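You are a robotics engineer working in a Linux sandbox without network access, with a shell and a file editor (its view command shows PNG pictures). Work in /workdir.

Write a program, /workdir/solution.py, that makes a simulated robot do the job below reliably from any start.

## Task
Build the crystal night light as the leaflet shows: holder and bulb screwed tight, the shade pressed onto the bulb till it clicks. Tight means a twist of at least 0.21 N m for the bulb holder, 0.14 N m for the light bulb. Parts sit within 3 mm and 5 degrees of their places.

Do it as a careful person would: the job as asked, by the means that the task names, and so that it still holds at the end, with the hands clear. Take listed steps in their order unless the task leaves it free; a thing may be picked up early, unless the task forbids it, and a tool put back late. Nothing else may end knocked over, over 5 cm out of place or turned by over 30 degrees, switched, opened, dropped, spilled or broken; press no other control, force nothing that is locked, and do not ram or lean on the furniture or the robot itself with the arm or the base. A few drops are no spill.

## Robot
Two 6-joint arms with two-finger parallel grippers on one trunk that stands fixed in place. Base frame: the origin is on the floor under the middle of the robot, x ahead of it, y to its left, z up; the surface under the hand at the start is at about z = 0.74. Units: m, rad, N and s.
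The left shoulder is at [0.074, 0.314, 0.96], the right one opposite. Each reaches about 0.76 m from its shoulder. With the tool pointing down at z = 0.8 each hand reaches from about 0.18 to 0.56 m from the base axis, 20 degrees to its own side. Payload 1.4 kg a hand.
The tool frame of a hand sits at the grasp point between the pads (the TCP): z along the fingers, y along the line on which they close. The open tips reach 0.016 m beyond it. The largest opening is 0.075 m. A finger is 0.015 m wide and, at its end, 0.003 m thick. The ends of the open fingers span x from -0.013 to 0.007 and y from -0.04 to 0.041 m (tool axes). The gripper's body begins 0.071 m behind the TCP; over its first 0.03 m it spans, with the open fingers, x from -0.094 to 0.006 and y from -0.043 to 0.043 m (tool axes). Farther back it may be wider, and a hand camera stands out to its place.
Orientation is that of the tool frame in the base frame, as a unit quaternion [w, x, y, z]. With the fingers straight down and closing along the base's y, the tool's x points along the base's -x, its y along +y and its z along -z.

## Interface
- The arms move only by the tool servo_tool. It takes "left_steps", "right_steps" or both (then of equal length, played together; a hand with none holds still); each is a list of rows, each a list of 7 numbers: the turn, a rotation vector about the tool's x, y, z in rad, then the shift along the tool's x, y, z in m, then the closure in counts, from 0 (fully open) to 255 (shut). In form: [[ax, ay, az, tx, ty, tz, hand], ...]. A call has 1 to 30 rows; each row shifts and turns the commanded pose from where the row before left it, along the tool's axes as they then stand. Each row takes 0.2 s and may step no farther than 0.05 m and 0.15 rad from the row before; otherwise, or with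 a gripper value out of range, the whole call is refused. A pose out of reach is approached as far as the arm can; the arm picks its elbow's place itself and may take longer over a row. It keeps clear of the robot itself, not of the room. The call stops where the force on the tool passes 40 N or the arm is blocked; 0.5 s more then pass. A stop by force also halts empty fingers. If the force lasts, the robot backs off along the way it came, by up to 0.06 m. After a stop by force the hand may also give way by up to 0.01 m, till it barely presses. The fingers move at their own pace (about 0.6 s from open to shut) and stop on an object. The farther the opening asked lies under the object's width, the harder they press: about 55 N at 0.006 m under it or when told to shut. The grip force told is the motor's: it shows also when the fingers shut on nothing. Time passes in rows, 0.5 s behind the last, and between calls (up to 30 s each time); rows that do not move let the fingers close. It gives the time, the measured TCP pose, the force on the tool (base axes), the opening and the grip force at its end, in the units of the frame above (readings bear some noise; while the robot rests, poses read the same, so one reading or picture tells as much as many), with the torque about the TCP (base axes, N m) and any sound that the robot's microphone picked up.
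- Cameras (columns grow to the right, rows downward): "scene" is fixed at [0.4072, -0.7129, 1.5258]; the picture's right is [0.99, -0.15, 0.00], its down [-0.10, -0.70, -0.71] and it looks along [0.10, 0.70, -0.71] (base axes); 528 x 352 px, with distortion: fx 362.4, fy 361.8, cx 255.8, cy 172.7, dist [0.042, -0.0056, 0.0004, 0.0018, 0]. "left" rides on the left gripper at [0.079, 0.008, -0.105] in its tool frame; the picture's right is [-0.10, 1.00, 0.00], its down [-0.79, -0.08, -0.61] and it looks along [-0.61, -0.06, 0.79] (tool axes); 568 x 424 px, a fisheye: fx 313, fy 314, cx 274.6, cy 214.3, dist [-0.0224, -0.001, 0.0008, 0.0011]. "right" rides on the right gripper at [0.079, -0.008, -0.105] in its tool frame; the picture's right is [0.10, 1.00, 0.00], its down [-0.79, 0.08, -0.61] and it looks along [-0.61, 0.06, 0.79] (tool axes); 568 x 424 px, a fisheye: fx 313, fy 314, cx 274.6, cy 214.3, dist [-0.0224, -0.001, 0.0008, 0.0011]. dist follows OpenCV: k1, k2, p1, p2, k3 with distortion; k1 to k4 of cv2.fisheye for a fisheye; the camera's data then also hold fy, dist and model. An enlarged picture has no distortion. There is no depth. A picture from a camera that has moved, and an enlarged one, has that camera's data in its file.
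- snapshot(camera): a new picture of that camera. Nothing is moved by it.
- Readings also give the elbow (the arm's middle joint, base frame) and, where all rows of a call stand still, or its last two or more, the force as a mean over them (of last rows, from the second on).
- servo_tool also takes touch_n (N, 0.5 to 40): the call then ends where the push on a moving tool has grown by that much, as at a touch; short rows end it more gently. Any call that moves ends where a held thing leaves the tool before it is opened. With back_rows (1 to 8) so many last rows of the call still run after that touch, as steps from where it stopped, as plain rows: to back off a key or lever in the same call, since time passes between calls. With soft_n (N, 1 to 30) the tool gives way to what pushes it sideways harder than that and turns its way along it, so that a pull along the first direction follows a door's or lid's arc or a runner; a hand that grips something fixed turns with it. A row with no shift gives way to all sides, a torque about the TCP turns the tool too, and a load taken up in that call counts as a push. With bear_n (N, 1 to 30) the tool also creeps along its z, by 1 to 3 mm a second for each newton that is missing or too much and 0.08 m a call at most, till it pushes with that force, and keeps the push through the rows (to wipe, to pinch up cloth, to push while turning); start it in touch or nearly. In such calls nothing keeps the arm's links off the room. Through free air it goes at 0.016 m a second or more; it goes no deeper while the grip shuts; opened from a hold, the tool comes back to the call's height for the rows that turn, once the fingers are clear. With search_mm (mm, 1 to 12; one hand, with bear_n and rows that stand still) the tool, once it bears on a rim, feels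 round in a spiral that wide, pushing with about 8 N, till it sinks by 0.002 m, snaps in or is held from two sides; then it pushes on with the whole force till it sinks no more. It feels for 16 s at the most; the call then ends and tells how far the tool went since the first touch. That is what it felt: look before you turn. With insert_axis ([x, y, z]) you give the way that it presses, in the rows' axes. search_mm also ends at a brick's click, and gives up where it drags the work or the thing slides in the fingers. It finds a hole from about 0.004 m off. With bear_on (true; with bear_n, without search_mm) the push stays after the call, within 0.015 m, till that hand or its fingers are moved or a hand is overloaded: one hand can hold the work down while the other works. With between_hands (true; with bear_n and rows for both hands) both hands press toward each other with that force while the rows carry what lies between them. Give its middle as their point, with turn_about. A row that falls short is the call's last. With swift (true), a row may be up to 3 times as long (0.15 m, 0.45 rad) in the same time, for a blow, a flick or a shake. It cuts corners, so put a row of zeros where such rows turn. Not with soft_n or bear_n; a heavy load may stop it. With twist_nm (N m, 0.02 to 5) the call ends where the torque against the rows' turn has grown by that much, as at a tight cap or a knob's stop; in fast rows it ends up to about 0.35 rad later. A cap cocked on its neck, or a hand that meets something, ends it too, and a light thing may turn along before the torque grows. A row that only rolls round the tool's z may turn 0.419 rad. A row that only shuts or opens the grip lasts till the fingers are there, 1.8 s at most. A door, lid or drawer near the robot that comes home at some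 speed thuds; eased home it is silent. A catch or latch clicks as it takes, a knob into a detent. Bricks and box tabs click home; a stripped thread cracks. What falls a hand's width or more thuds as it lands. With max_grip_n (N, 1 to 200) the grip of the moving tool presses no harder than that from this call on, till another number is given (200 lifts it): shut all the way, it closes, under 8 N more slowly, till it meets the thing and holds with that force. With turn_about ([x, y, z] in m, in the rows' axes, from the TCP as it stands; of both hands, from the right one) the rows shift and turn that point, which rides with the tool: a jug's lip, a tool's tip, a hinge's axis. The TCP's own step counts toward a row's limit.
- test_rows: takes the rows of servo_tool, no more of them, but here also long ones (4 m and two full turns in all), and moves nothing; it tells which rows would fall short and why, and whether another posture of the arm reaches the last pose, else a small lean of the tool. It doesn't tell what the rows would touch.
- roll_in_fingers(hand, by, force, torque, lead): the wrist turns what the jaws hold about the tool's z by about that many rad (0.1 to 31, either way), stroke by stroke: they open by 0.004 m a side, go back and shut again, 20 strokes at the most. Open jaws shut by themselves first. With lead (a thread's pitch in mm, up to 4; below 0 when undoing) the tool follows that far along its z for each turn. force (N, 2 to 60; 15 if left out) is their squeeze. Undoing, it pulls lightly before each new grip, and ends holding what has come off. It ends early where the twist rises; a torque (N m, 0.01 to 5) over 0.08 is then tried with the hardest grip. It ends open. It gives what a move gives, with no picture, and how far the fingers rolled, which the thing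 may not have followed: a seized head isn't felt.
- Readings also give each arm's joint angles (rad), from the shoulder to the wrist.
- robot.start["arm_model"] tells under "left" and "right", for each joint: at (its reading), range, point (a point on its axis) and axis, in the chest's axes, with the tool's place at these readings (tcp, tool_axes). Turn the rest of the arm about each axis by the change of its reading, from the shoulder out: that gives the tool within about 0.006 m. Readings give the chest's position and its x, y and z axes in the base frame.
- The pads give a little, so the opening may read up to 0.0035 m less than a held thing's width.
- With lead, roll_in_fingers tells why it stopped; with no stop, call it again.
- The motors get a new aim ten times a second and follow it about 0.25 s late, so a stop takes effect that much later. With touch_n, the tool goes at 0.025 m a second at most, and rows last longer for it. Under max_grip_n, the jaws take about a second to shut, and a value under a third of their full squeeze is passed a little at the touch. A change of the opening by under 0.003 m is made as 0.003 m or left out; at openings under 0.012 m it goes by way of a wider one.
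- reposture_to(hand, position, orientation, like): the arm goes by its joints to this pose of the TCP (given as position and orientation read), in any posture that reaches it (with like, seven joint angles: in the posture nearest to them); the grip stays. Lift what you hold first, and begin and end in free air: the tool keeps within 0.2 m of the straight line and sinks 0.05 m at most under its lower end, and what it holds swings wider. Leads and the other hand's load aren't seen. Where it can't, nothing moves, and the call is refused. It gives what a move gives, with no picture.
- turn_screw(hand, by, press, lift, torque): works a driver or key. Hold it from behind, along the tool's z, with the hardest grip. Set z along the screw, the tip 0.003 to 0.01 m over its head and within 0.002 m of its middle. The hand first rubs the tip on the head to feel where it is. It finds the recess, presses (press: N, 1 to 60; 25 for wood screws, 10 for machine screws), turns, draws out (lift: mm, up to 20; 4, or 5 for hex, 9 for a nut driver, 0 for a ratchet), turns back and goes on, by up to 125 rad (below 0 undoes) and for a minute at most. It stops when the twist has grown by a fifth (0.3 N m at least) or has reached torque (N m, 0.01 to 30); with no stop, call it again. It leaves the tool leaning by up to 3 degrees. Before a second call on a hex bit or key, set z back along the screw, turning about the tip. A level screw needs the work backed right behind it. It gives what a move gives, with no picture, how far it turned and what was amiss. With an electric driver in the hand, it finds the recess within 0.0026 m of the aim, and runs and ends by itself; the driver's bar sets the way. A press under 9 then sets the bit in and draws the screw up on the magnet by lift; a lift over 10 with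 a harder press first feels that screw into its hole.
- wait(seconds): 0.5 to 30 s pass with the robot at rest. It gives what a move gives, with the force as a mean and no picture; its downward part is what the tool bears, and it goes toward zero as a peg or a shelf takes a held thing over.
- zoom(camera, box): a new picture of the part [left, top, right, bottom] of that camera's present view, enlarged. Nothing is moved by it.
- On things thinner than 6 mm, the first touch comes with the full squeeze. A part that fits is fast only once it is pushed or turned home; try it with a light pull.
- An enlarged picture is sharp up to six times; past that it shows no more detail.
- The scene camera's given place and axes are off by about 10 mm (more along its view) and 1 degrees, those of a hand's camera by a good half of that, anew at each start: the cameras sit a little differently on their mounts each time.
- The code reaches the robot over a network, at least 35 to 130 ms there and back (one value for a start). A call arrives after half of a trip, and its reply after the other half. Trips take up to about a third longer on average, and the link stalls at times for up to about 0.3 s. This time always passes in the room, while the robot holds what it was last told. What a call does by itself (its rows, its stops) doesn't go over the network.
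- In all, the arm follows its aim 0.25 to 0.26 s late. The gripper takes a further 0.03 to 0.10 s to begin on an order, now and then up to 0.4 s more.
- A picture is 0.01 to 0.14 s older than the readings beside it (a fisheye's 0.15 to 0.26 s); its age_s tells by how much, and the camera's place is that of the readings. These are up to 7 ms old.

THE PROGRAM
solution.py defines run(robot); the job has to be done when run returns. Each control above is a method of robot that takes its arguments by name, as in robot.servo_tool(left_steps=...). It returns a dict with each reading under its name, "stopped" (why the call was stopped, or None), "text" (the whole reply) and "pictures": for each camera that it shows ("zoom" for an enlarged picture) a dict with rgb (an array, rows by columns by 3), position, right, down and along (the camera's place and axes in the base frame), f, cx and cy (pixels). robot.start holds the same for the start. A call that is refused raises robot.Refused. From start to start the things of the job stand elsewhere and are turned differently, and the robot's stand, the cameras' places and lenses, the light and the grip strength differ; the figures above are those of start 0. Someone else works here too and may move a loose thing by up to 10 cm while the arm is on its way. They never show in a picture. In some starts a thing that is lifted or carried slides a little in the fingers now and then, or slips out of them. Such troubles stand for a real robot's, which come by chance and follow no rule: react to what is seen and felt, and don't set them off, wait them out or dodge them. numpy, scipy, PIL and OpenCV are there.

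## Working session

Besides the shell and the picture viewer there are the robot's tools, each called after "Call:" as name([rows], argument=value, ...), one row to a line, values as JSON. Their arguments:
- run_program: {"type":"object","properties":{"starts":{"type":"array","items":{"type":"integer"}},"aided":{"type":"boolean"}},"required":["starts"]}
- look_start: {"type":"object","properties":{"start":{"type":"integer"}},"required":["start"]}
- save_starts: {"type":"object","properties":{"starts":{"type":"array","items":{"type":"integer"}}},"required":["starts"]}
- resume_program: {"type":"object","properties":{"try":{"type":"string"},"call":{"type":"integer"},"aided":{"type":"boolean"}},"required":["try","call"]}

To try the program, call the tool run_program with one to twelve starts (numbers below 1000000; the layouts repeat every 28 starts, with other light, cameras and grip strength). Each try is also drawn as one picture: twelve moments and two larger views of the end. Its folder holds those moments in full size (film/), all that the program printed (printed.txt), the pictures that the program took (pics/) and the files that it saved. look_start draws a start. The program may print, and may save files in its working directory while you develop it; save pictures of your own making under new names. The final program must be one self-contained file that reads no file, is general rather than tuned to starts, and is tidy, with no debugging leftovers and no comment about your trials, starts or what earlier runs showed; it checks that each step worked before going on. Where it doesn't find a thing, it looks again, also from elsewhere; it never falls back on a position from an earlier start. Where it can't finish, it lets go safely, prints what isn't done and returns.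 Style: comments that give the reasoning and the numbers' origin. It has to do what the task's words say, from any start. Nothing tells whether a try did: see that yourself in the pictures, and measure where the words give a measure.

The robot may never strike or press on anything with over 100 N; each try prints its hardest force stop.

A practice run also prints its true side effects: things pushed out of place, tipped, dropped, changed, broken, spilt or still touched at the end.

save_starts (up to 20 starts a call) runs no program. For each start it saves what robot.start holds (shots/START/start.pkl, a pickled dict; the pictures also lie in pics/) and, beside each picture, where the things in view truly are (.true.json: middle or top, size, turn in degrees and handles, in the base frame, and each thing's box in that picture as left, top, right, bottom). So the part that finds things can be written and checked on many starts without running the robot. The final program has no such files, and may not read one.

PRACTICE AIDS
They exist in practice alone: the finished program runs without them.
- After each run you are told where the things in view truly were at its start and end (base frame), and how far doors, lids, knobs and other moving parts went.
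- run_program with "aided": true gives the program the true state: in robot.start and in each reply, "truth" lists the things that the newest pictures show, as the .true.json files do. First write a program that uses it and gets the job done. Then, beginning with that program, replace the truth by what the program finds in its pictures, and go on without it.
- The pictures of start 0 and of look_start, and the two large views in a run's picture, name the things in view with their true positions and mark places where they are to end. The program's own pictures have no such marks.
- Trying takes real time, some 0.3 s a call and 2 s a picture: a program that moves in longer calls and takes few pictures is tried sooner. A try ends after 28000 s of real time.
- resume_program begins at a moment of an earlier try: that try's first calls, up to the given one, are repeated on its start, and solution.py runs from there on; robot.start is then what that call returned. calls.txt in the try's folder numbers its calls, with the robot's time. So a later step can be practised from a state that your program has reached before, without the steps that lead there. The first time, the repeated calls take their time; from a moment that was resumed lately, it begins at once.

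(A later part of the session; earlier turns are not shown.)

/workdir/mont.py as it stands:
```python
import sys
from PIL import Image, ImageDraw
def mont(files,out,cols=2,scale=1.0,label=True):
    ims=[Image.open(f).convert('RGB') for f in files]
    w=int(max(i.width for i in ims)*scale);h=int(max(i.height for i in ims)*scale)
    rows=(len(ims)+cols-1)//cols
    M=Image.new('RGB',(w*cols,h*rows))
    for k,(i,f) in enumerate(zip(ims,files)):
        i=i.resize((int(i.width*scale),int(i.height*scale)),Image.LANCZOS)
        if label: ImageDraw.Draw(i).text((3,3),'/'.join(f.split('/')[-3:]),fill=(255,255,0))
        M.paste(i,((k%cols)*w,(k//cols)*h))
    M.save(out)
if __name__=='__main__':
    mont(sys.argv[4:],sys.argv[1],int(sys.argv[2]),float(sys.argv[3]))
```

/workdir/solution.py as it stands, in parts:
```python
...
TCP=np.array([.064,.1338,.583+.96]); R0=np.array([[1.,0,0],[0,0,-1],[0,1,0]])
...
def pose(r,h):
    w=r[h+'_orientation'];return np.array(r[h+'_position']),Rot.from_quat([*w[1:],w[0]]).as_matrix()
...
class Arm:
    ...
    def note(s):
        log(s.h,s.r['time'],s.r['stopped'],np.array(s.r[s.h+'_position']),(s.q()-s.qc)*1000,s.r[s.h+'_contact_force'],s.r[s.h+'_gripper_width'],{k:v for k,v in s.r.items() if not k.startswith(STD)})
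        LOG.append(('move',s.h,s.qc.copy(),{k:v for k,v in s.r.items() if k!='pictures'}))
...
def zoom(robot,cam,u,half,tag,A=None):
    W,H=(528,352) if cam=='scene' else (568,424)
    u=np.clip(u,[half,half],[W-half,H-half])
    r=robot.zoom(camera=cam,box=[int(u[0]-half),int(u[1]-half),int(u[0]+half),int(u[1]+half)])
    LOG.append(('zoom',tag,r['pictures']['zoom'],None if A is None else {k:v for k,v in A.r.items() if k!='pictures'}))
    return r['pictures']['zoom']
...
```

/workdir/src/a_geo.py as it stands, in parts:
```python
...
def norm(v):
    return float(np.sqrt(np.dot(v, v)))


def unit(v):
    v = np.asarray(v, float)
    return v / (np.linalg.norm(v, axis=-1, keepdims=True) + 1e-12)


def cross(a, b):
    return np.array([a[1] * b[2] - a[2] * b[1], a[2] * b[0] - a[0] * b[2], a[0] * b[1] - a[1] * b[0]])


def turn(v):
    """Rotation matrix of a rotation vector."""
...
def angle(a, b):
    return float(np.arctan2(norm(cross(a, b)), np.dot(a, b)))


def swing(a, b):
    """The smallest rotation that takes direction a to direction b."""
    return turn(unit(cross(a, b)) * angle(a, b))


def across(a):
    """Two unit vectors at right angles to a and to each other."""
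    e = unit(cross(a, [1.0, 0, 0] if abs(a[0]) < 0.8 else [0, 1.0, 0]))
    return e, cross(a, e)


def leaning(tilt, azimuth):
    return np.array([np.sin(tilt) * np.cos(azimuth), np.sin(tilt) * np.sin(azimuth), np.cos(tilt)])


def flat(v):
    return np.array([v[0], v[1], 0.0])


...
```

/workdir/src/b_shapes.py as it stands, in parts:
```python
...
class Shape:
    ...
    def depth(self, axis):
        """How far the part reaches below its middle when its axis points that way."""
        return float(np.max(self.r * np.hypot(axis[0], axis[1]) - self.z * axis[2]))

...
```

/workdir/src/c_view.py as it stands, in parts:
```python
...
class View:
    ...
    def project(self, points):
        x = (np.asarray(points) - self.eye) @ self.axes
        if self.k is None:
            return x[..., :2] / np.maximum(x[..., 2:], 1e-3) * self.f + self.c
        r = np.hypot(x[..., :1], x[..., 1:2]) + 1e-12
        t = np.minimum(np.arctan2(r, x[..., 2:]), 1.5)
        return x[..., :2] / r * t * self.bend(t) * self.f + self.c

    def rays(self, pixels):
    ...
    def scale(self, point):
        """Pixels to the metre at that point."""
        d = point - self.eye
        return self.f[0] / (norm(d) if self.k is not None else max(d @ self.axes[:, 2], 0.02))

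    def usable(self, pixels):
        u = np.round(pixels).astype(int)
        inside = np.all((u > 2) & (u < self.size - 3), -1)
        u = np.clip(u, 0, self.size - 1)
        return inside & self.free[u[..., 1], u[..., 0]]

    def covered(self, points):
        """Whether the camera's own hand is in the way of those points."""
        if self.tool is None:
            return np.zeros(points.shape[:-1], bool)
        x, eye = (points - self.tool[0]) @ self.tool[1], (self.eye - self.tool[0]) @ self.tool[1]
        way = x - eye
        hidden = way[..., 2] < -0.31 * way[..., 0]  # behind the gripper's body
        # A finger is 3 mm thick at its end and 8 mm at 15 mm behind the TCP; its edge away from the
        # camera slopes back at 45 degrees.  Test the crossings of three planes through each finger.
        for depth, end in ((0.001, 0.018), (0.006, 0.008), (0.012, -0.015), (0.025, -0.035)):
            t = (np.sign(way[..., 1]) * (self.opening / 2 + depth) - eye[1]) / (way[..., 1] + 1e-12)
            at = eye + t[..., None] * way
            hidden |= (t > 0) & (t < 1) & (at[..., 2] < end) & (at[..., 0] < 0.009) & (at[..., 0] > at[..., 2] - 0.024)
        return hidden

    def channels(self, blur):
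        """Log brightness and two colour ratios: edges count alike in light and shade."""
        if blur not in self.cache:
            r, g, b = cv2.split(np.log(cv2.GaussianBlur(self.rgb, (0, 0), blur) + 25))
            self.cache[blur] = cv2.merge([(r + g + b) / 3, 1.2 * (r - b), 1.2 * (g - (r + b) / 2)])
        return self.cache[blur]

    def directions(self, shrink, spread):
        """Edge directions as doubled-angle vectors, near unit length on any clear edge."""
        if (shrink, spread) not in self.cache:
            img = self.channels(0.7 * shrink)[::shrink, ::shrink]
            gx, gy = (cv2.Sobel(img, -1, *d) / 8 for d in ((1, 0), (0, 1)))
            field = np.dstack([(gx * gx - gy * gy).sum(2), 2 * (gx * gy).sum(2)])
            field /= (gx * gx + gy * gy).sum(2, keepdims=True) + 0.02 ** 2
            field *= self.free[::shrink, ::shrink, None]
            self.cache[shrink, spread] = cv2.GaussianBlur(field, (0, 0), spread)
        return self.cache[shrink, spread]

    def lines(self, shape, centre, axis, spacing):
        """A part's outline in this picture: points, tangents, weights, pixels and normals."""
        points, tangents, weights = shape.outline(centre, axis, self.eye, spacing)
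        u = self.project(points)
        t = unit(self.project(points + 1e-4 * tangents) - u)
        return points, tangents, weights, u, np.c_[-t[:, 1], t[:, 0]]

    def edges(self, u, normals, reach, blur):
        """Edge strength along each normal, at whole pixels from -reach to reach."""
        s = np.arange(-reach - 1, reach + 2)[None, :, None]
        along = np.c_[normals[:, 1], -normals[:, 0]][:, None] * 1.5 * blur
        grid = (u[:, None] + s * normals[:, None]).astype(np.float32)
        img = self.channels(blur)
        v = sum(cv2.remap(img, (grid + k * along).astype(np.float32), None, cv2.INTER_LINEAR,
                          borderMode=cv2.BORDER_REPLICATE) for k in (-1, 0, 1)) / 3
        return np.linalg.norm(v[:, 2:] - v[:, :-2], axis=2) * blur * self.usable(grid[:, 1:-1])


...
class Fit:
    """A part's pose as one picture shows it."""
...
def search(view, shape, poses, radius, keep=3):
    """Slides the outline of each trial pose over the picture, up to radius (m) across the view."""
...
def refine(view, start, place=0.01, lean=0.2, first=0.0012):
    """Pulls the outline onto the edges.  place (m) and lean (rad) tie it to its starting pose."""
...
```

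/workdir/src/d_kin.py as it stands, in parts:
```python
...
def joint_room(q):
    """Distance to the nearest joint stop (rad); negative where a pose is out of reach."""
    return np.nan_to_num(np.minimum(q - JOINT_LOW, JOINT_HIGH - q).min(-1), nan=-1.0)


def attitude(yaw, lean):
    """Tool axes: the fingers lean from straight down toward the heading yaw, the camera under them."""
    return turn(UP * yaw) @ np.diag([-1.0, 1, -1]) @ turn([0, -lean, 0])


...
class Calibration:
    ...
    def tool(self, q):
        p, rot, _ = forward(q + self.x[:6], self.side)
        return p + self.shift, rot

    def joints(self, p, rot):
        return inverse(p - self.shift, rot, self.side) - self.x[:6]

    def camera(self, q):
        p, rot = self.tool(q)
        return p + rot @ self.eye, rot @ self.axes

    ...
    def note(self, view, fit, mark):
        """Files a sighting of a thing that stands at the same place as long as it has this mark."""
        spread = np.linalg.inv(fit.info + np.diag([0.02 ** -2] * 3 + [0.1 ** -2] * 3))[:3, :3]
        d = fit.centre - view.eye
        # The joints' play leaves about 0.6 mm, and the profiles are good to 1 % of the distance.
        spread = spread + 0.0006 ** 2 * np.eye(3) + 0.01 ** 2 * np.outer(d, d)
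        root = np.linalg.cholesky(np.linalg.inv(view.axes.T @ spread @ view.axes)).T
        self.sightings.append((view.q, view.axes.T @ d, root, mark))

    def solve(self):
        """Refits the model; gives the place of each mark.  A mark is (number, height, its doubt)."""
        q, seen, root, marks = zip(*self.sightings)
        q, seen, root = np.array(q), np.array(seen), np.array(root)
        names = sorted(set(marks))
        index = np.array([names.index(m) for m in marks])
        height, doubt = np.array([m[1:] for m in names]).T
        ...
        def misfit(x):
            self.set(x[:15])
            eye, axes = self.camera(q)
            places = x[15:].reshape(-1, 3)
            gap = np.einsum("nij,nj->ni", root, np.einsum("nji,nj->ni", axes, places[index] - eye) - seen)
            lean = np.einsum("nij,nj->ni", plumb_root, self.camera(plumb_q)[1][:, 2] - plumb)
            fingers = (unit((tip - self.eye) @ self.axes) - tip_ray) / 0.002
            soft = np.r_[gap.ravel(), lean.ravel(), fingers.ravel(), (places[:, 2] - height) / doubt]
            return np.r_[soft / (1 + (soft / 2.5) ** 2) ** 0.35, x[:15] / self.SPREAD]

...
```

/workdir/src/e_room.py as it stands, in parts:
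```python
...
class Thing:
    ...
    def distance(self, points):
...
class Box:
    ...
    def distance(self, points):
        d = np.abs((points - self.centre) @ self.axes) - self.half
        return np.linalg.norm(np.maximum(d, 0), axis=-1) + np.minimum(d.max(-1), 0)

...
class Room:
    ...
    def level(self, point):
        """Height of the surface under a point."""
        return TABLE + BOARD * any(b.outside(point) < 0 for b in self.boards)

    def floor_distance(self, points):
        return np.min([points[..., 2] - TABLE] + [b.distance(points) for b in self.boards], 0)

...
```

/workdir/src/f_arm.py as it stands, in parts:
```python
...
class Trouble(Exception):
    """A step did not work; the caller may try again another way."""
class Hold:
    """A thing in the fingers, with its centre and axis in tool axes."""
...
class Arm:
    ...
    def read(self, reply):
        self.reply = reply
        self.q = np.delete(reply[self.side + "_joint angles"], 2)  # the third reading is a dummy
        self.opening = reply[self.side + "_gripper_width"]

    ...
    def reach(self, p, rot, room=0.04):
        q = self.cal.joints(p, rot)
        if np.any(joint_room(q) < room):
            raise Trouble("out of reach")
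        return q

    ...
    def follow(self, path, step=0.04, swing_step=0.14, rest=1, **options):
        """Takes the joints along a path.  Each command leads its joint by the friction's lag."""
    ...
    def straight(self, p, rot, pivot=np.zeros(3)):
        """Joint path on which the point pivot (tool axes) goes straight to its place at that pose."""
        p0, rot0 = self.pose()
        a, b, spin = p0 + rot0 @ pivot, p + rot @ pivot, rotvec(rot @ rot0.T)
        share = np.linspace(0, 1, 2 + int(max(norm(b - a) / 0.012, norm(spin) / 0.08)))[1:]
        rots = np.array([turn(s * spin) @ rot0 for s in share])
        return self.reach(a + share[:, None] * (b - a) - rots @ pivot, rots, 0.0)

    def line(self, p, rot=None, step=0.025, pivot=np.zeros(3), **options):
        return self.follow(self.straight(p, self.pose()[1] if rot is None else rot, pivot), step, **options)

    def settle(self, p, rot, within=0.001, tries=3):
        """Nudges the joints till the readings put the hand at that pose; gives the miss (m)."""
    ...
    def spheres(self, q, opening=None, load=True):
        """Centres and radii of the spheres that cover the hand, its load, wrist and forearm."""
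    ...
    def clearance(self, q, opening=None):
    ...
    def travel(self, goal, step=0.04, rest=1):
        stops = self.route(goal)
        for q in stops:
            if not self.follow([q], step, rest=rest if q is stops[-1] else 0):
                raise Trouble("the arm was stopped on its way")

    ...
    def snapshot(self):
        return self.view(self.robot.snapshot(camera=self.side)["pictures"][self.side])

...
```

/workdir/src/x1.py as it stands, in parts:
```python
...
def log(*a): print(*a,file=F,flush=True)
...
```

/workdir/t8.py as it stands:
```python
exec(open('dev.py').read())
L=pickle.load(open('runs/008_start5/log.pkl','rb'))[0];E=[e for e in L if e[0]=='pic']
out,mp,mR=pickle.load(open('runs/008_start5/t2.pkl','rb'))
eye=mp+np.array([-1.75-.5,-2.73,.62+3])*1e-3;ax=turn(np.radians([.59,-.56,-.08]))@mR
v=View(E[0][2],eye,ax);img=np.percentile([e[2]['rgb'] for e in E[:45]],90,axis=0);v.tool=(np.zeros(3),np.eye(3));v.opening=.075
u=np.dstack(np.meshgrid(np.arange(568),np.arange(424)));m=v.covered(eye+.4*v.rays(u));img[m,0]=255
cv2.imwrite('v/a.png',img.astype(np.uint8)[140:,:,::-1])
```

View /workdir/v/a.png

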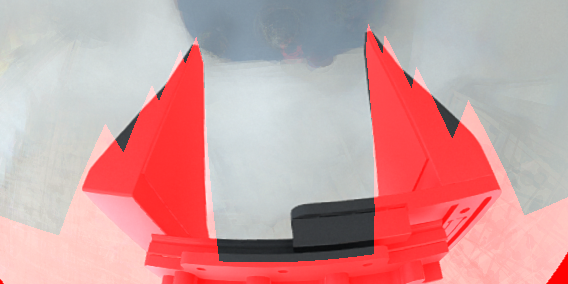

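```bash
cd /workdir && python3 - <<'E'
s=open('/workdir/src/c_view.py').read()
a=s.index("        hidden = way[..., 2] < -0.31");b=s.index("        return hidden")
s=s[:a]+'''        # The fingers' sides toward the camera: 3 mm thick at the end, 8 mm at 15 mm behind the TCP.
        t = (0.007 - eye[0]) / np.minimum(way[..., 0], -1e-9)
        at = eye + t[..., None] * way
        out = np.abs(at[..., 1]) - self.opening / 2
        hidden = (t < 1) & (at[..., 2] < 0.017) & (out < np.interp(at[..., 2], [-0.05, -0.015, 0.016], [0.025, 0.0095, 0.0045]))
        hidden &= (out > -0.0005) | (at[..., 2] < -0.058)
        # Their pads, whose far edges slope back at 45 degrees.
        t = (np.sign(way[..., 1]) * (self.opening / 2 + 0.001) - eye[1]) / (way[..., 1] + 1e-12)
        at = eye + t[..., None] * way
        hidden |= (t > 0) & (t < 1) & (at[..., 2] < 0.017) & (at[..., 0] < 0.008) & (at[..., 0] > at[..., 2] - 0.026)
'''+s[b:]
open('/workdir/src/c_view.py','w').write(s)
E
python3 t8.py
cat > src/g_job.py <<'E'
# ----------------------------------------------------------------------------------------------
# The job
# ----------------------------------------------------------------------------------------------
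class Grip:
    """How a part is taken: where on its axis (m), how wide it is there, how hard (N), and so on."""

    def __init__(self, places, width, force, leans, either_end=False):
        self.places, self.width, self.force, self.either_end = places, width, force, either_end
        self.leans = np.array(leans) * DEG


GRIPS = {
    COLLAR: Grip([-0.001], 0.034, 14, (15, 50)),
    LARGE_BALL: Grip([0.0], 0.046, 14, (15, 70), True),
    BEAD: Grip([0.0, 0.001], 0.024, 12, (15, 60), True),
    SMALL_BALL: Grip([0.0], 0.037, 12, (15, 70), True),
    DISH: Grip([0.004], 0.022, 14, (20, 50)),
    SLEEVE: Grip([0.0, 0.008], 0.022, 12, (15, 80), True),
    HOLDER: Grip([0.002], 0.030, 15, (25, 90)),
    BULB: Grip([0.015], 0.040, 12, (25, 90)),
    SHADE: Grip([0.040], 0.011, 30, (40, 70)),
    FOOT: Grip([0.05, 0.07, 0.1], 0.010, 50, (0, 90)),
}
# Where on the pads (x, z) the part may sit, from the safest place to the very end of the fingers.
SEATS = np.array([(-0.002, 0, 0.002), (-0.001, 0, 0.006), (0.0, 0, 0.009), (0.001, 0, 0.011), (0.002, 0, 0.0125)])
STACK = [COLLAR, LARGE_BALL, BEAD, SMALL_BALL, DISH, SLEEVE]
DOME, ROD_TOP = 0.027, 0.196
ROD = Shape("rod", [(0, -60), (5, -60), (5, -2), (4, -1.5), (4, 0), (0, 0)])


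class Grasp:
    def __init__(self, p, rot, opening, hold, cost):
        self.p, self.rot, self.opening, self.hold, self.cost = p, rot, opening, hold, cost


def lean_of(hold):
    """Angle between the part's axis and the fingers, positive away from the camera."""
    return float(np.arctan2(-hold.axis[0], -hold.axis[2]))


class Job:
    def __init__(self, robot):
        self.robot, self.room = robot, Room()
        self.left, self.right = Arm(robot, "left", self.room), Arm(robot, "right", self.room)
        self.left.other, self.right.other = self.right, self.left
        self.marks = 0

    def say(self, *words):
        pass

    def show(self, view, fits, *words):
        pass

    # ---- looking ----
    def new_mark(self, thing):
        self.marks += 1
        if thing.shape is FOOT:
            thing.mark = (self.marks, TABLE, 0.0005)
        else:
            thing.mark = (self.marks, TABLE + BOARD / 2 + thing.shape.depth(thing.axis), 0.005)

    def match(self, view, shape, centre, axes, doubt, lean=0.15):
        """The best fit of a part that lies within doubt (m) of centre with one of those axes."""
        d = centre - view.eye
        steps = int(doubt / norm(d) / 0.05 + 0.5)
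        poses = [(centre + d * 0.05 * k, a) for k in sorted(range(-steps, steps + 1), key=abs) for a in axes]
        fits = [refine(view, f, max(doubt / 2, 0.002), lean) for f in search(view, shape, poses, doubt)]
        return max(fits, key=lambda f: f.score * min(1, f.shown / 0.6), default=Fit(shape, centre, axes[0]))

    def measure(self, arm, thing, doubt=0.008, least=0.45):
        """Looks closely at a thing that stands about where it is believed to, and takes the new pose."""
        shape = thing.shape
        size = shape.radius if shape is FOOT else shape.reach
        view = arm.zoom(thing.centre, 1.1 * size + doubt)
        fit = self.match(view, shape, thing.centre, [thing.axis], doubt, 0.03 if shape is FOOT else 0.15)
        self.show(view, [fit], "measure", (fit.centre - thing.centre) * 1000, angle(fit.axis, thing.axis) / DEG)
        if fit.score < least or fit.shown < 0.4:
            raise Trouble("the %s is not where it was" % shape.name)
        arm.cal.note(view, fit, thing.mark)
        thing.centre = fit.centre
        if shape is not FOOT:
            thing.axis = fit.axis
        return fit

    def check_hold(self, arm, doubt=0.005):
        """Measures how the part sits in the fingers."""
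        hold, (p, rot) = arm.held, arm.pose()
        shape = hold.thing.shape
        if abs(arm.opening - GRIPS[shape].width + 0.001) > 0.0035:
            raise Trouble("the %s is not in the fingers" % shape.name)
        view = arm.zoom(p + rot @ hold.centre, 1.1 * shape.reach + doubt)
        p, rot = view.tool
        axes = [rot @ turn([0, a, 0]) @ hold.axis for a in (0, -0.15, 0.15)]
        fit = self.match(view, shape, p + rot @ hold.centre, axes, doubt)
        centre, axis = rot.T @ (fit.centre - p), rot.T @ fit.axis
        self.show(view, [fit], "hold", (centre - hold.centre) * 1000, angle(axis, hold.axis) / DEG, centre * 1000, axis)
        if fit.score < 0.4:
            raise Trouble("the %s is not seen in the fingers" % shape.name)
        hold.centre, hold.axis = centre, axis

    # ---- taking and putting down ----
    def grasps(self, arm, thing):
        """All the ways to take a thing that are in reach and clear of the rest, cheapest first."""
        shape, grip = thing.shape, GRIPS[thing.shape]
        opening = min(WIDEST, grip.width + 0.016)
        ends = [thing.axis, -thing.axis] if grip.either_end else [thing.axis]
        yaws = np.array([turn(UP * a) for a in np.arange(0, 360, 10) * DEG])
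        leans = np.arange(-30, 121, 7.5) * DEG
        local = (yaws[:, None] @ np.array([attitude(0, a) for a in leans])).reshape(-1, 3, 3)
        rot = np.concatenate([np.c_[np.array(across(a)).T, a] @ local for a in ends])
        axis = np.repeat(ends, len(local), 0)
        keep = (rot[:, 2, 2] < 0.05) & (np.abs(rot[:, 2, 1]) < 0.3) & (joint_room(arm.cal.joints(thing.centre, rot)) > -0.1)
        options = [(i, place, k) for i in np.flatnonzero(keep) for place in grip.places for k in range(len(SEATS))]
        if not options:
            return []
        i, place, k = (np.array(a) for a in zip(*options))
        rot, axis = rot[i], axis[i]
        p = thing.centre + axis * place[:, None] - np.einsum("nij,nj->ni", rot, SEATS[k])
        q = arm.cal.joints(p, rot)
        room = np.minimum(joint_room(q), joint_room(arm.cal.joints(p + 0.045 * UP, rot)))
        rot, axis, p, q, room, k = (a[room > 0.08] for a in (rot, axis, p, q, room, k))
        centres, radii = arm.spheres(q, opening, load=False)
        tips = np.r_[TIPS, np.zeros(len(radii) - len(TIPS), bool)]
        floor = self.room.floor_distance(centres) - radii
        others = self.room.distance(centres, [shape]) - radii
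        itself = (thing.distance(centres) - radii).min(1)
        low, near, far = floor[:, tips].min(1), others[:, tips].min(1), np.minimum(floor, others)[:, ~tips].min(1)
        ok = (low > 0.0004) & (near > 0.001) & (far > 0.004) & (itself > 0.001)
        cost = (0.25 * k + np.clip(0.003 - low, 0, 1) * 300 + np.clip(0.006 - near, 0, 1) * 400 + np.clip(0.025 - far, 0, 1) * 100
                + np.clip(0.4 - room, 0, 1) * 4 + 4 * np.abs(rot[:, 2, 1]) + 0.3 * np.abs(q[:, 5])
                + np.abs(np.arcsin(-rot[:, 2, 0]) - 0.55))
        return [Grasp(p[n], rot[n], opening, Hold(thing, rot[n].T @ (thing.centre - p[n]), rot[n].T @ axis[n]), cost[n])
                for n in np.argsort(cost) if ok[n]]

    def take(self, arm, grasp):
        """Goes over the thing, looks at it again, and grips it."""
        thing = grasp.hold.thing
        arm.closure = int(255 * (1 - grasp.opening / WIDEST))
        arm.travel(arm.reach(grasp.p + 0.045 * UP, grasp.rot), rest=2)
        sign = np.sign(thing.axis @ grasp.rot @ grasp.hold.axis)
        self.measure(arm, thing)
        rot = grasp.rot
        p = thing.centre - rot @ grasp.hold.centre
        arm.line(p + 0.012 * UP, rot)
        self.measure(arm, thing, 0.004)
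        p = thing.centre - rot @ grasp.hold.centre
        arm.line(p, rot, 0.008)
        self.say("at grasp", arm.settle(p, rot) * 1000, (arm.pose()[0] - p) * 1000)
        arm.grip(0, GRIPS[thing.shape].force)
        p, rot = arm.pose()
        centre = rot.T @ (thing.centre - p)
        arm.held = Hold(thing, centre * [1, 0, 1], unit(rot.T @ thing.axis * sign * [1, 0, 1]))
        self.say("gripped", arm.opening, arm.reply[arm.side + "_grasp_force"], centre * 1000)

    def lift(self, arm):
        p, rot = arm.pose()
        arm.line(p + 0.04 * UP, rot, rest=2)
        self.check_hold(arm)

    def posed(self, arm, hold, centre, yaw, lean=None):
        """Tool pose that holds the part upright at centre."""
        rot = attitude(yaw, lean_of(hold) if lean is None else lean)
        if lean is None:
            rot = swing(rot @ hold.axis, UP) @ rot
        return centre - rot @ hold.centre, rot

    def heading(self, arm, point):
        return float(np.arctan2(point[1] - 0.3 * MIRROR[arm.side][1], point[0] - 0.06))


E
cat > src/x2.py <<'E'
# ---- development harness ----
import pickle,time,traceback
np.set_printoptions(precision=2,suppress=True,linewidth=200)
F=open('log.txt','w');IMS=[];DATA=[]
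SH={s.name:s for s in [COLLAR,LARGE_BALL,BEAD,SMALL_BALL,DISH,SLEEVE,HOLDER,BULB,FOOT,SHADE]}
def axes_all(tilts,step=20):
    return [leaning(t*DEG,a) for t in tilts for a in np.arange(0,2*np.pi,2*np.pi/max(1,int(360*np.sin(t*DEG)/step)))]
def fmt(w): return '%.4g'%w if isinstance(w,(float,np.floating)) else str(w)
class Dev(Job):
    def now(s): return max(s.left.reply['time'],s.right.reply['time'])
    def say(s,*w): print('%.0f'%s.now(),*map(fmt,w),file=F,flush=True)
    def truth(s,*shapes):
        r=max((s.left.reply,s.right.reply),key=lambda r:r['time'])
        for t in r.get('truth',[]):
            if SH.get(t['name']) in shapes: s.say('   TRUTH',t['name'],t['centre'],'tilt',t['tilt'],'yaw',t['yaw'])
    def show(s,v,fits,*w):
        n=len(IMS);s.say('#%d'%n,*[f.shape.name[-6:]+' %.2f/%.2f'%(f.score,f.shown) for f in fits[:3]],*w)
        im=np.clip(v.rgb,0,255).astype(np.uint8).copy()
        DATA.append((n,w[0] if w else '',cv2.imencode('.png',im)[1],dict(f=v.f,c=v.c,k=v.k,eye=v.eye,axes=v.axes,q=v.q,tool=v.tool,opening=v.opening),[(f.shape.name,f.centre,f.axis,f.score) for f in fits]))
        for f,col in zip(fits,[(255,0,0),(0,255,0),(0,255,255),(255,0,255)]*9):
            for p in v.lines(f.shape,f.centre,f.axis,7/v.scale(f.centre))[3]:
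                if np.abs(p).max()<5000: cv2.circle(im,tuple(int(x) for x in np.round(p*16)),14,col,-1,cv2.LINE_AA,4)
        cv2.putText(im,'%d %s %s'%(n,w[0] if w else '',' '.join('%.2f'%f.score for f in fits[:3])),(5,24),0,.8,(255,255,0),2,cv2.LINE_AA)
        os.makedirs('dbg',exist_ok=True);cv2.imwrite('d%03d.jpg'%n,im[...,::-1]);IMS.append(n)
    def peek(s,arm,tag,c=None,r=.06): s.show(arm.snapshot() if c is None else arm.zoom(c,r),[],tag)
    def from_truth(s):
        T={t['name']:t for t in s.robot.start['truth']};s.T=T
        for n,t in T.items():
            c=np.array(t['centre'])
            if 'board' in n: s.room.boards.append(Box([*c[:2],.744],[.12,.13,.004],t['yaw']*DEG))
            if n in SH:
                if SH[n] is FOOT:c[2]=TABLE
                th=Thing(SH[n],c,UP);th.tilt=t['tilt'] if 4<t['tilt']<170 else 0
                if th.tilt: th.axis=leaning(th.tilt*DEG,0)
                s.new_mark(th);s.room.things[SH[n]]=th
    def tips(s,arm,views):
        v=views[0];img=np.percentile([x.rgb.mean(2) for x in views],75,axis=0).astype(np.float32)
        for sg in (-1,1):
            tip=np.array([.0062,sg*(arm.opening/2+.0016),.0151]);u=v.project(v.tool[0]+v.tool[1]@tip)
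            x0,y0=(u-45).astype(int);w=cv2.resize(img[y0:y0+90,x0:x0+90],None,fx=4,fy=4,interpolation=cv2.INTER_CUBIC)
            lev=(np.percentile(w,3)+np.median(w[:60]))/2;n,lab,st,_=cv2.connectedComponentsWithStats((w<lev).astype(np.uint8))
            ys,xs=np.nonzero(lab==1+np.argmax(st[1:,4]));top=ys.min();px=np.array([x0+(xs[ys<top+6].mean()-1.5)/4,y0+(top-1.5)/4-.5])
            arm.cal.tips.append((tip,v.axes.T@v.rays(px)));s.say('tip',px-u)
    def dev_survey(s,arm):
        m=MIRROR[arm.side];views=[];known=set();foot=s.room.things[FOOT]
        mine=[t for t in s.room.things.values() if t.shape is FOOT or (t.shape in STACK)==(arm.side=='left')]
        for i,(x,y,z,yaw,lean) in enumerate([(.36,.3,.97,0,0),(.45,.3,.95,0,12),(.36,.22,.99,-50,20),(.45,.33,.97,35,25),(.32,.15,1.0,-30,45),(.36,.36,.92,-65,30),(.3,.3,.93,0,25)]):
            try: arm.travel(arm.reach(np.array([x,y,z])*m,attitude(yaw*DEG*m[1],lean*DEG)),rest=2)
            except Trouble as e: s.say('skip',i,e);continue
            v=arm.snapshot();views.append(v);fits=[]
            for t in mine:
                if not v.usable(v.project(t.centre)) or v.covered(t.centre): continue
                A=axes_all([t.tilt],15) if t.tilt and t.shape not in known else [t.axis]
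                f=s.match(v,t.shape,t.centre,A,.035 if i<2 else .015,.05)
                if f.score>.5 and f.shown>.6:
                    if t.tilt and t.shape not in known:
                        z=arm.zoom(f.centre,t.shape.reach*1.5);g=s.match(z,t.shape,f.centre,axes_all([t.tilt],8),.008);s.show(z,[g],'tilt');t.axis=g.axis;known.add(t.shape)
                    arm.cal.note(v,f,t.mark);fits.append(f)
            s.show(v,fits,'survey')
            if i==2: s.tips(arm,views)
            if arm.cal.sightings:
                P=arm.cal.solve()
                for t in mine: t.centre=P.get(t.mark,t.centre)
            s.say(arm.cal.x[:6]/DEG,arm.cal.x[6:12]*1000,arm.cal.x[12:]/DEG)
        for t in mine: s.say(t.shape.name,(t.centre-s.T[t.shape.name]['centre'])*1000+[0,0,98*(t.shape is FOOT)])
    def park(s,arm):
        m=MIRROR[arm.side];arm.travel(arm.reach(np.array([.25,.52,1.0])*m,attitude(.8*m[1],.5)))
import os
def run(robot):
    j=Dev(robot)
    try: experiment(j)
    except Exception: print(traceback.format_exc()[-1500:],file=F,flush=True)
    pickle.dump(DATA,open('data.pkl','wb'))
E
cat > src/e6.py <<'E'
def experiment(j):
    j.from_truth();L=j.left;j.park(j.right);j.dev_survey(L)
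    foot=j.room.things[FOOT]
    for shape in STACK[:2]:
        t=j.room.things[shape];G=[g for g in j.grasps(L,t) if GRIPS[shape].leans[0]<lean_of(g.hold)<GRIPS[shape].leans[1]]
        g=G[0];j.say('grasp',len(G),g.cost,lean_of(g.hold)/DEG,g.hold.centre*1000)
        j.take(L,g);j.lift(L);j.truth(shape)
        tip=foot.centre+ROD_TOP*UP;yaw=j.heading(L,tip);h=L.held
        L.travel(L.reach(*j.posed(L,h,tip+(.018-shape.bottom)*UP,yaw)),rest=2)
        for gap in (.015,.005,.003):
            j.check_hold(L)
            v=L.zoom(tip-.01*UP,.025);f=j.match(v,ROD,tip,[UP],.008,.02);j.show(v,[f],'rod',(f.centre-tip)*1000,f.axis);tip=f.centre
            p,rot=j.posed(L,h,tip+(gap-shape.bottom)*UP,yaw);L.line(p,rot,.008);j.say('settle',L.settle(p,rot,.0007)*1000);j.truth(shape,FOOT)
        for d in (.012,.03):
            p,rot=j.posed(L,h,tip+(-d-shape.bottom)*UP,yaw);L.line(p,rot,.005);j.say('in',(L.pose()[0]-p)*1000,L.reply['left_contact_force']);j.peek(L,'in',p,.045);j.truth(shape,FOOT)
        L.grip(0,6)
        c=L.pose()[0]+L.pose()[1]@h.centre;c[:2]=tip[:2]
        p,rot=j.posed(L,h,c,yaw,55*DEG);L.follow(L.straight(p,rot,h.centre),.02,.06);j.say('pivot',(L.pose()[0]-p)*1000);j.peek(L,'pivot',p,.045);j.truth(shape,FOOT)
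        h.axis=rot.T@UP;j.check_hold(L)
        seat=TABLE+DOME+sum(s.top-s.bottom for s in STACK[:STACK.index(shape)])-shape.bottom
        for z in (.87,.83,seat+.004):
            c[2]=z;p,rot=j.posed(L,h,c,yaw,55*DEG);L.line(p,rot,.012);j.say('down',(L.pose()[0]-p)*1000,L.reply['left_contact_force'],L.clearance(L.q));j.peek(L,'down');j.truth(shape,FOOT)
        L.grip(GRIPS[shape].width+.02);L.held=None;t.centre=np.r_[tip[:2],seat];t.axis=UP
        p,rot=L.pose();L.line(p-.05*unit(flat(rot[:,2]))+.02*UP);j.peek(L,'off');j.truth(shape,FOOT)
E
cat > mk.sh <<'E'
#!/bin/sh
cd /workdir; cat src/[a-w]_*.py src/x2.py src/$1.py > solution.py; python3 -m py_compile solution.py
E
chmod +x mk.sh; ./mk.sh e6
```

```text
(no output)
```

Call:
run_program(starts=[5], aided=true)

```text
start 5: the program ran to its end; ended at 22 s after 16 calls; force stops 0; side effects: none; picture: runs/009_start5/film.png
truly, at the start (base frame, m): night light foot middle [0.426, 0.094, 0.838], turned 46.0 degrees; bronze collar middle [0.524, 0.394, 0.754], turned -17.0 degrees; large crystal ball middle [0.447, 0.344, 0.769], turned -70.0 degrees; brass bead middle [0.293, 0.43, 0.754], turned -107.0 degrees; small crystal ball middle [0.48, 0.259, 0.764], turned 177.0 degrees; drip dish middle [0.26, 0.224, 0.755], turned 35.0 degrees; candle sleeve middle [0.384, 0.426, 0.767], turned 55.0 degrees; bulb holder middle [0.319, -0.328, 0.763], turned 21.0 degrees; light bulb middle [0.273, -0.223, 0.764], turned -134.0 degrees; small lampshade middle [0.414, -0.114, 0.795], turned -111.0 degrees; crystal ball board middle [0.4, 0.344, 0.749], turned -88.0 degrees; lampshade board middle [0.375, -0.213, 0.751], turned -83.0 degrees; folded blue t-shirt middle [0.415, -0.66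, 0.771], turned -89.0 degrees; folded blue t-shirt middle [0.425, -0.656, 0.75], turned -91.0 degrees
truly, at the end (base frame, m): night light foot middle [0.426, 0.094, 0.838], turned 46.0 degrees; bronze collar middle [0.524, 0.394, 0.754], turned -17.0 degrees; large crystal ball middle [0.447, 0.344, 0.769], turned -70.0 degrees; brass bead middle [0.293, 0.43, 0.754], turned -107.0 degrees; small crystal ball middle [0.48, 0.259, 0.764], turned 177.0 degrees; drip dish middle [0.26, 0.224, 0.755], turned 35.0 degrees; candle sleeve middle [0.384, 0.426, 0.767], turned 55.0 degrees; bulb holder middle [0.319, -0.328, 0.763], turned 21.0 degrees; light bulb middle [0.273, -0.223, 0.764], turned -134.0 degrees; small lampshade middle [0.414, -0.114, 0.795], turned -111.0 degrees; crystal ball board middle [0.4, 0.344, 0.749], turned -88.0 degrees; folded blue t-shirt middle [0.415, -0.66, 0.771], turned -89.0 degrees; folded blue t-shirt middle [0.425, -0.656, 0.75], turned -91.0 degrees; lampshade board middle [0.375, -0.213, 0.751], turned -83.0 degrees
```

```bash
cd /workdir && cat runs/009_start5/log.txt; ls runs/009_start5
```

```text
4 #0 p dish 0.78/0.86 tilt
4 #1 t foot 0.87/1.00 l ball 0.77/1.00 s bead 0.83/1.00 survey
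4 [-0.    0.3   0.43  1.36  1.53  0.03] [ 0.    0.    2.11  0.06  0.04 -1.55] [-0.08  0.03 -0.  ]
6 #2 t foot 0.85/0.87 collar 0.93/1.00 l ball 0.81/1.00 survey
6 [-0.    0.85  0.34  0.57  1.26  3.64] [ 0.    0.    0.4   0.77  0.11 -3.43] [-0.04 -0.05 -0.2 ]
9 #3 t foot 0.85/1.00 collar 0.88/0.75 l ball 0.80/1.00 survey
9 tip [ 4.58 -6.05]
9 tip [ 9.23 -5.24]
9 [-0.    1.01  2.11  1.41  2.92  3.52] [ 0.    0.    8.77 -2.83 -2.47  0.76] [ 0.56 -0.09 -0.05]
13 #4 collar 0.88/1.00 l ball 0.83/0.70 survey
13 [-0.    0.74  1.93  1.87  2.2   3.46] [ 0.    0.    4.45 -0.11 -2.18 -2.05] [ 0.15 -0.5  -0.18]
16 #5 survey
16 [-0.    0.74  1.93  1.87  2.2   3.46] [ 0.    0.    4.45 -0.11 -2.18 -2.05] [ 0.15 -0.5  -0.18]
19 #6 t foot 0.75/1.00 collar 0.93/1.00 l ball 0.81/1.00 survey
19 [-0.    0.36  0.45  2.84  2.92  3.75] [ 0.    0.    1.49  1.   -0.24 -3.48] [ 0.59 -0.6   0.09]
22 #7 t foot 0.81/1.00 collar 0.94/0.83 l ball 0.81/1.00 survey
22 [-0.   -0.32  1.91  1.86  2.66  3.61] [ 0.    0.   -1.25  1.58  0.11 -4.1 ] [ 0.61 -0.67  0.13]
22 night light foot [ 2.81  1.31 -0.06]
22 bronze collar [-2.29  6.33 -1.78]
22 large crystal ball [-1.39  3.88 -2.51]
22 brass bead [-8.84  2.49 -3.19]
22 small crystal ball [ 0.43  3.65 -0.6 ]
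22 drip dish [-3.56 -4.33 -0.25]
22 candle sleeve [-6.03  4.19 -1.5 ]
Traceback (most recent call last):
  File "solution.py", line 1026, in run
    try: experiment(j)
         ~~~~~~~~~~^^^
  File "solution.py", line 1034, in experiment
    g=G[0];j.say('grasp',len(G),g.cost,lean_of(g.hold)/DEG,g.hold.centre*1000)
      ~^^^
IndexError: list index out of range

calls.txt
d000.jpg
d001.jpg
d002.jpg
d003.jpg
d004.jpg
d005.jpg
d006.jpg
d007.jpg
data.pkl
dbg
film
film.png
log.txt
pics
printed.txt
solution.py
```

```bash
cd /workdir && wc -l src/*.py | tail -20; cat > t9.py <<'E'
exec(open('dev.py').read())
for run in ['008_start5','008_start19']:
    L,T=pickle.load(open(f'runs/{run}/log.pkl','rb'))
    out,mp,mR=pickle.load(open(f'runs/{run}/t2.pkl','rb'))
    cal=Calibration('left',mp,mR)
    def res(x):
        cal.set(x);r=[]
        for q,obs,_ in out:
            e,A=cal.camera(q);r+=[(unit((c-e)@A)-unit(d))*norm(d)/.0006 for c,d in obs]
        return np.r_[np.concatenate(r),x/cal.SPREAD]
    x=least_squares(res,np.zeros(15),loss='soft_l1').x;print(x[:6]/DEG,x[6:12]*1000,x[12:]/DEG)
    R={}
    for q,obs,_ in out:
        e,A=cal.camera(q)
        for c,d in obs: R.setdefault([n for n in T if np.allclose(T[n]['centre'][:2],c[:2])][0],[]).append(norm(d)/norm(c-e)-1)
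    for n in R: print('  ',n,len(R[n]),np.percentile(R[n],[15,50,85])*100)
E
python3 t9.py; python3 mont.py v/a.png 3 0.9 runs/009_start5/d00[1-7].jpg
```

```text
   67 src/a_geo.py
  109 src/b_shapes.py
  183 src/c_view.py
  147 src/d_kin.py
    9 src/e1.py
   14 src/e2.py
   28 src/e3.py
   22 src/e4.py
   31 src/e5.py
   24 src/e6.py
   80 src/e_room.py
  199 src/f_arm.py
  170 src/g_job.py
   30 src/x0.py
   84 src/x1.py
   73 src/x2.py
 1270 total
[ 1.   -0.39  3.01  0.51  2.37  2.72] [-1.05  1.74 -0.73 -0.8  -1.    2.24] [ 0.87 -0.72 -0.07]
   night light foot 33 [0.82 1.01 1.46]
   bronze collar 45 [1.34 2.01 3.57]
   large crystal ball 45 [2.91 4.77 6.73]
   candle sleeve 45 [0.19 1.45 3.29]
   brass bead 37 [0.98 1.7  3.75]
   drip dish 25 [1.1  2.13 3.27]
   small crystal ball 34 [0.25 2.93 6.13]
[ 0.65  0.63  0.57 -5.18  1.67 -1.72] [ 1.67  1.51 -0.45 -7.18  0.35 -5.79] [ 0.24 -0.97  0.07]
   night light foot 32 [0.49 0.65 0.99]
   brass bead 36 [2.   2.48 2.65]
   small crystal ball 45 [0.03 1.87 4.57]
   drip dish 46 [-0.36  0.02  0.25]
   candle sleeve 42 [1.82 2.75 4.21]
   bronze collar 13 [1.24 1.95 5.48]
   large crystal ball 16 [1.66 4.27 5.16]
```

View /workdir/v/a.png

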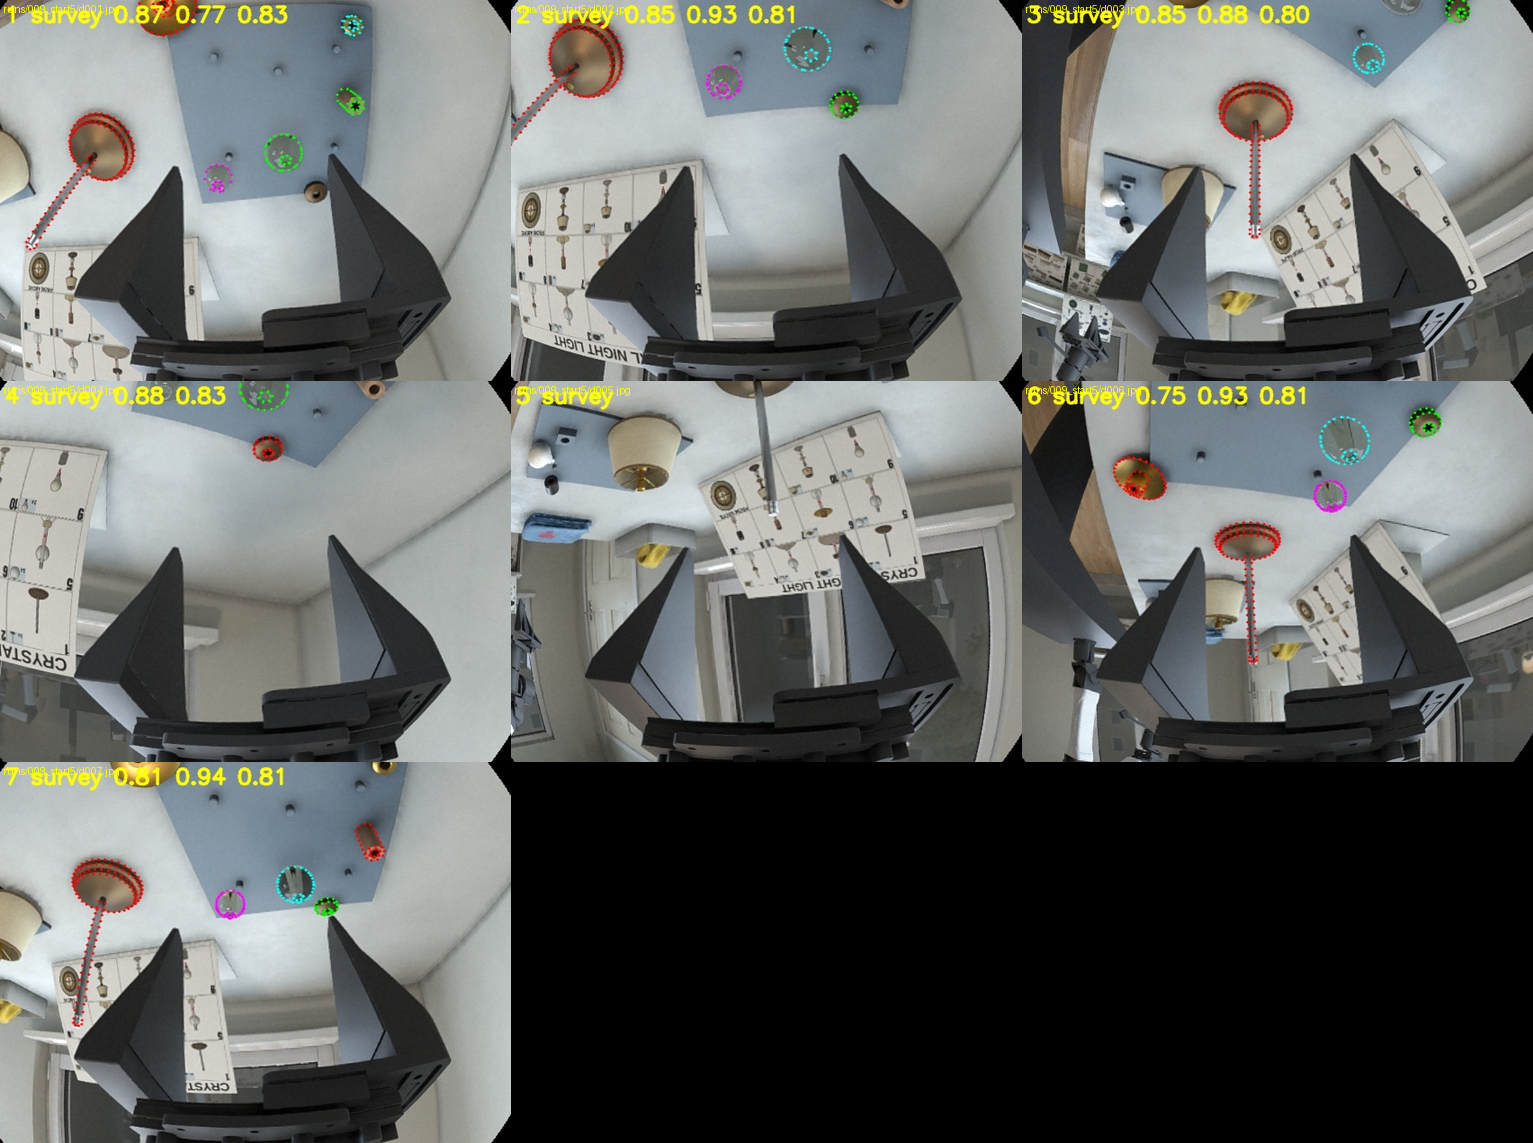

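```bash
cd /workdir && python3 - <<'E'
s=open('src/c_view.py').read()
a=s.index("    def channels(self, blur):");b=s.index("    def lines(self")
s=s[:a]+'''    def channels(self, blur):
        """Brightness and two colour differences."""
        if blur not in self.cache:
            r, g, b = cv2.split(cv2.GaussianBlur(self.rgb, (0, 0), blur))
            self.cache[blur] = cv2.merge([(r + g + b) / 3, 1.2 * (r - b), 1.2 * (g - (r + b) / 2)])
        return self.cache[blur]

    def directions(self, shrink, spread):
        """Edge directions as doubled-angle vectors, near unit length on any clear edge."""
        if (shrink, spread) not in self.cache:
            img = self.channels(0.7 * shrink)[::shrink, ::shrink]
            gx, gy = (cv2.Sobel(img, -1, *d) / (8 * img[..., :1] + 200) for d in ((1, 0), (0, 1)))
            field = np.dstack([(gx * gx - gy * gy).sum(2), 2 * (gx * gy).sum(2)])
            field /= (gx * gx + gy * gy).sum(2, keepdims=True) + 0.02 ** 2
            field *= self.free[::shrink, ::shrink, None]
            self.cache[shrink, spread] = cv2.GaussianBlur(field, (0, 0), spread)
        return self.cache[shrink, spread]

'''+s[b:]
s=s.replace("return np.linalg.norm(v[:, 2:] - v[:, :-2], axis=2) * blur * self.usable(grid[:, 1:-1])","contrast = np.linalg.norm(v[:, 2:] - v[:, :-2], axis=2) / (v[..., 0].mean(1, keepdims=True) + 25)\n        return contrast * blur * self.usable(grid[:, 1:-1])")
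open('src/c_view.py','w').write(s)
s=open('src/d_kin.py').read()
s=s.replace('''        # The joints' play leaves about 0.6 mm, and the profiles are good to 1 % of the distance.
        spread = spread + 0.0006 ** 2 * np.eye(3) + 0.01 ** 2 * np.outer(d, d)''','''        # The joints' play leaves about 0.6 mm; an edge may lie 0.8 px off, which tells on the distance.
        far = 0.005 + 0.8 / (fit.shape.radius * view.scale(fit.centre))
        spread = spread + 0.0006 ** 2 * np.eye(3) + far ** 2 * np.outer(d, d)''')
s=s.replace('''soft = np.r_[gap.ravel(), lean.ravel(), fingers.ravel(), (places[:, 2] - height) / doubt]
            return np.r_[soft / (1 + (soft / 2.5) ** 2) ** 0.35, x[:15] / self.SPREAD]''','''soft = np.r_[gap.ravel(), lean.ravel(), (places[:, 2] - height) / doubt]
            return np.r_[soft / (1 + (soft / 2.5) ** 2) ** 0.3, fingers.ravel(), x[:15] / self.SPREAD]''')
s=s.replace('''        self.sightings.append((view.q, view.axes.T @ d, root, mark))
''','''        self.sightings.append((view.q, view.axes.T @ d, root, mark))
        if fit.shape is FOOT:
            # The foot stands plumb, which tells how the camera is tilted.
            spread = np.linalg.inv(fit.info + np.diag([0.02 ** -2] * 3 + [0.1 ** -2] * 3))[3:, 3:]
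            t = np.cross(np.eye(3), fit.axis) @ view.axes
            root = np.linalg.cholesky(np.linalg.inv(t.T @ spread @ t + 0.006 ** 2 * np.eye(3))).T
            self.plumbs.append((view.q, view.axes.T @ fit.axis, root))
''')
open('src/d_kin.py','w').write(s)
s=open('src/x2.py').read()
s=s.replace("[(.36,.3,.97,0,0),(.45,.3,.95,0,12),(.36,.22,.99,-50,20),(.45,.33,.97,35,25),(.32,.15,1.0,-30,45),(.36,.36,.92,-65,30),(.3,.3,.93,0,25)]","[(.26,.3,.99,0,0),(.42,.3,.98,0,5),(.38,.25,.98,70,0),(.36,.38,.98,-80,0),(.32,.15,.99,-45,10),(.3,.3,.9,-25,25),(.36,.36,.88,-60,35)]")
s=s.replace("else .015,.05)","else .015,.15)")
open('src/x2.py','w').write(s)
s=open('src/g_job.py').read()
s=s.replace('''        if thing.shape is FOOT:
            thing.mark = (self.marks, TABLE, 0.0005)
        else:
            thing.mark = (self.marks, TABLE + BOARD / 2 + thing.shape.depth(thing.axis), 0.005)
''','''        if thing.shape is FOOT:
            thing.mark = (self.marks, TABLE, 0.0005)
        elif getattr(thing,'tilt',0)==0:
            thing.mark = (self.marks, self.room.level(thing.centre) + thing.shape.depth(thing.axis), 0.001)
        else:
            thing.mark = (self.marks, TABLE + BOARD / 2 + thing.shape.depth(thing.axis), 0.005)
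''')
open('src/g_job.py','w').write(s)
E
cat > src/e7.py <<'E'
def experiment(j):
    j.from_truth();j.park(j.right)
    def look(A,c,yaw,lean,d):
        rot=attitude(j.heading(A,c)+yaw*DEG,lean*DEG);p=c-rot@(A.cal.eye+d*unit([-.5,0,.87]))
        q=A.reach(p,rot)
        if A.clearance(q)<.015: raise Trouble('near')
        A.travel(q,rest=2)
    for A in (j.left,j.right):
        j.dev_survey(A)
        for t in list(j.room.things.values()):
            if t.shape is not FOOT and (t.shape in STACK)!=(A is j.left): continue
            for yaw,lean in [(0,10),(50,25),(-50,35),(0,45)]+([(70,10),(-70,10)] if t.shape in (HOLDER,BULB) else []):
                try:
                    look(A,t.centre+.02*UP*(t.shape is FOOT),yaw,lean,.15+t.shape.radius*(3 if t.shape is FOOT else 1.5));j.measure(A,t,.006,.2)
                except Trouble as e: j.say(t.shape.name,yaw,lean,e)
        tip=j.room.things[FOOT].centre+ROD_TOP*UP
        for yaw,lean in [(0,35),(40,55)]:
            try: look(A,tip,yaw,lean,.17);v=A.zoom(tip-.01*UP,.02);f=j.match(v,ROD,tip,[UP],.008,.02);j.show(v,[f],'rod',(f.centre-tip)*1000,f.axis)
            except Trouble as e: j.say('rod',e)
        P=A.cal.solve();j.say(A.cal.x[:6]/DEG,A.cal.x[6:12]*1000,A.cal.x[12:]/DEG)
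        pickle.dump((A.cal.mount_place,A.cal.mount_axes,A.cal.x,A.cal.sightings,A.cal.plumbs,A.cal.tips,j.T),open(A.side+'.pkl','wb'))
        if A is j.left:
            try: look(A,np.array([.72,.1,.88]),0,45,.3);v=A.snapshot();j.show(v,[],'leaflet');j.peek(A,'leaflet',np.array([.72,.1,.88]),.15)
            except Trouble as e: j.say(e)
        j.park(A)
E
./mk.sh e7
```

```text
(no output)
```

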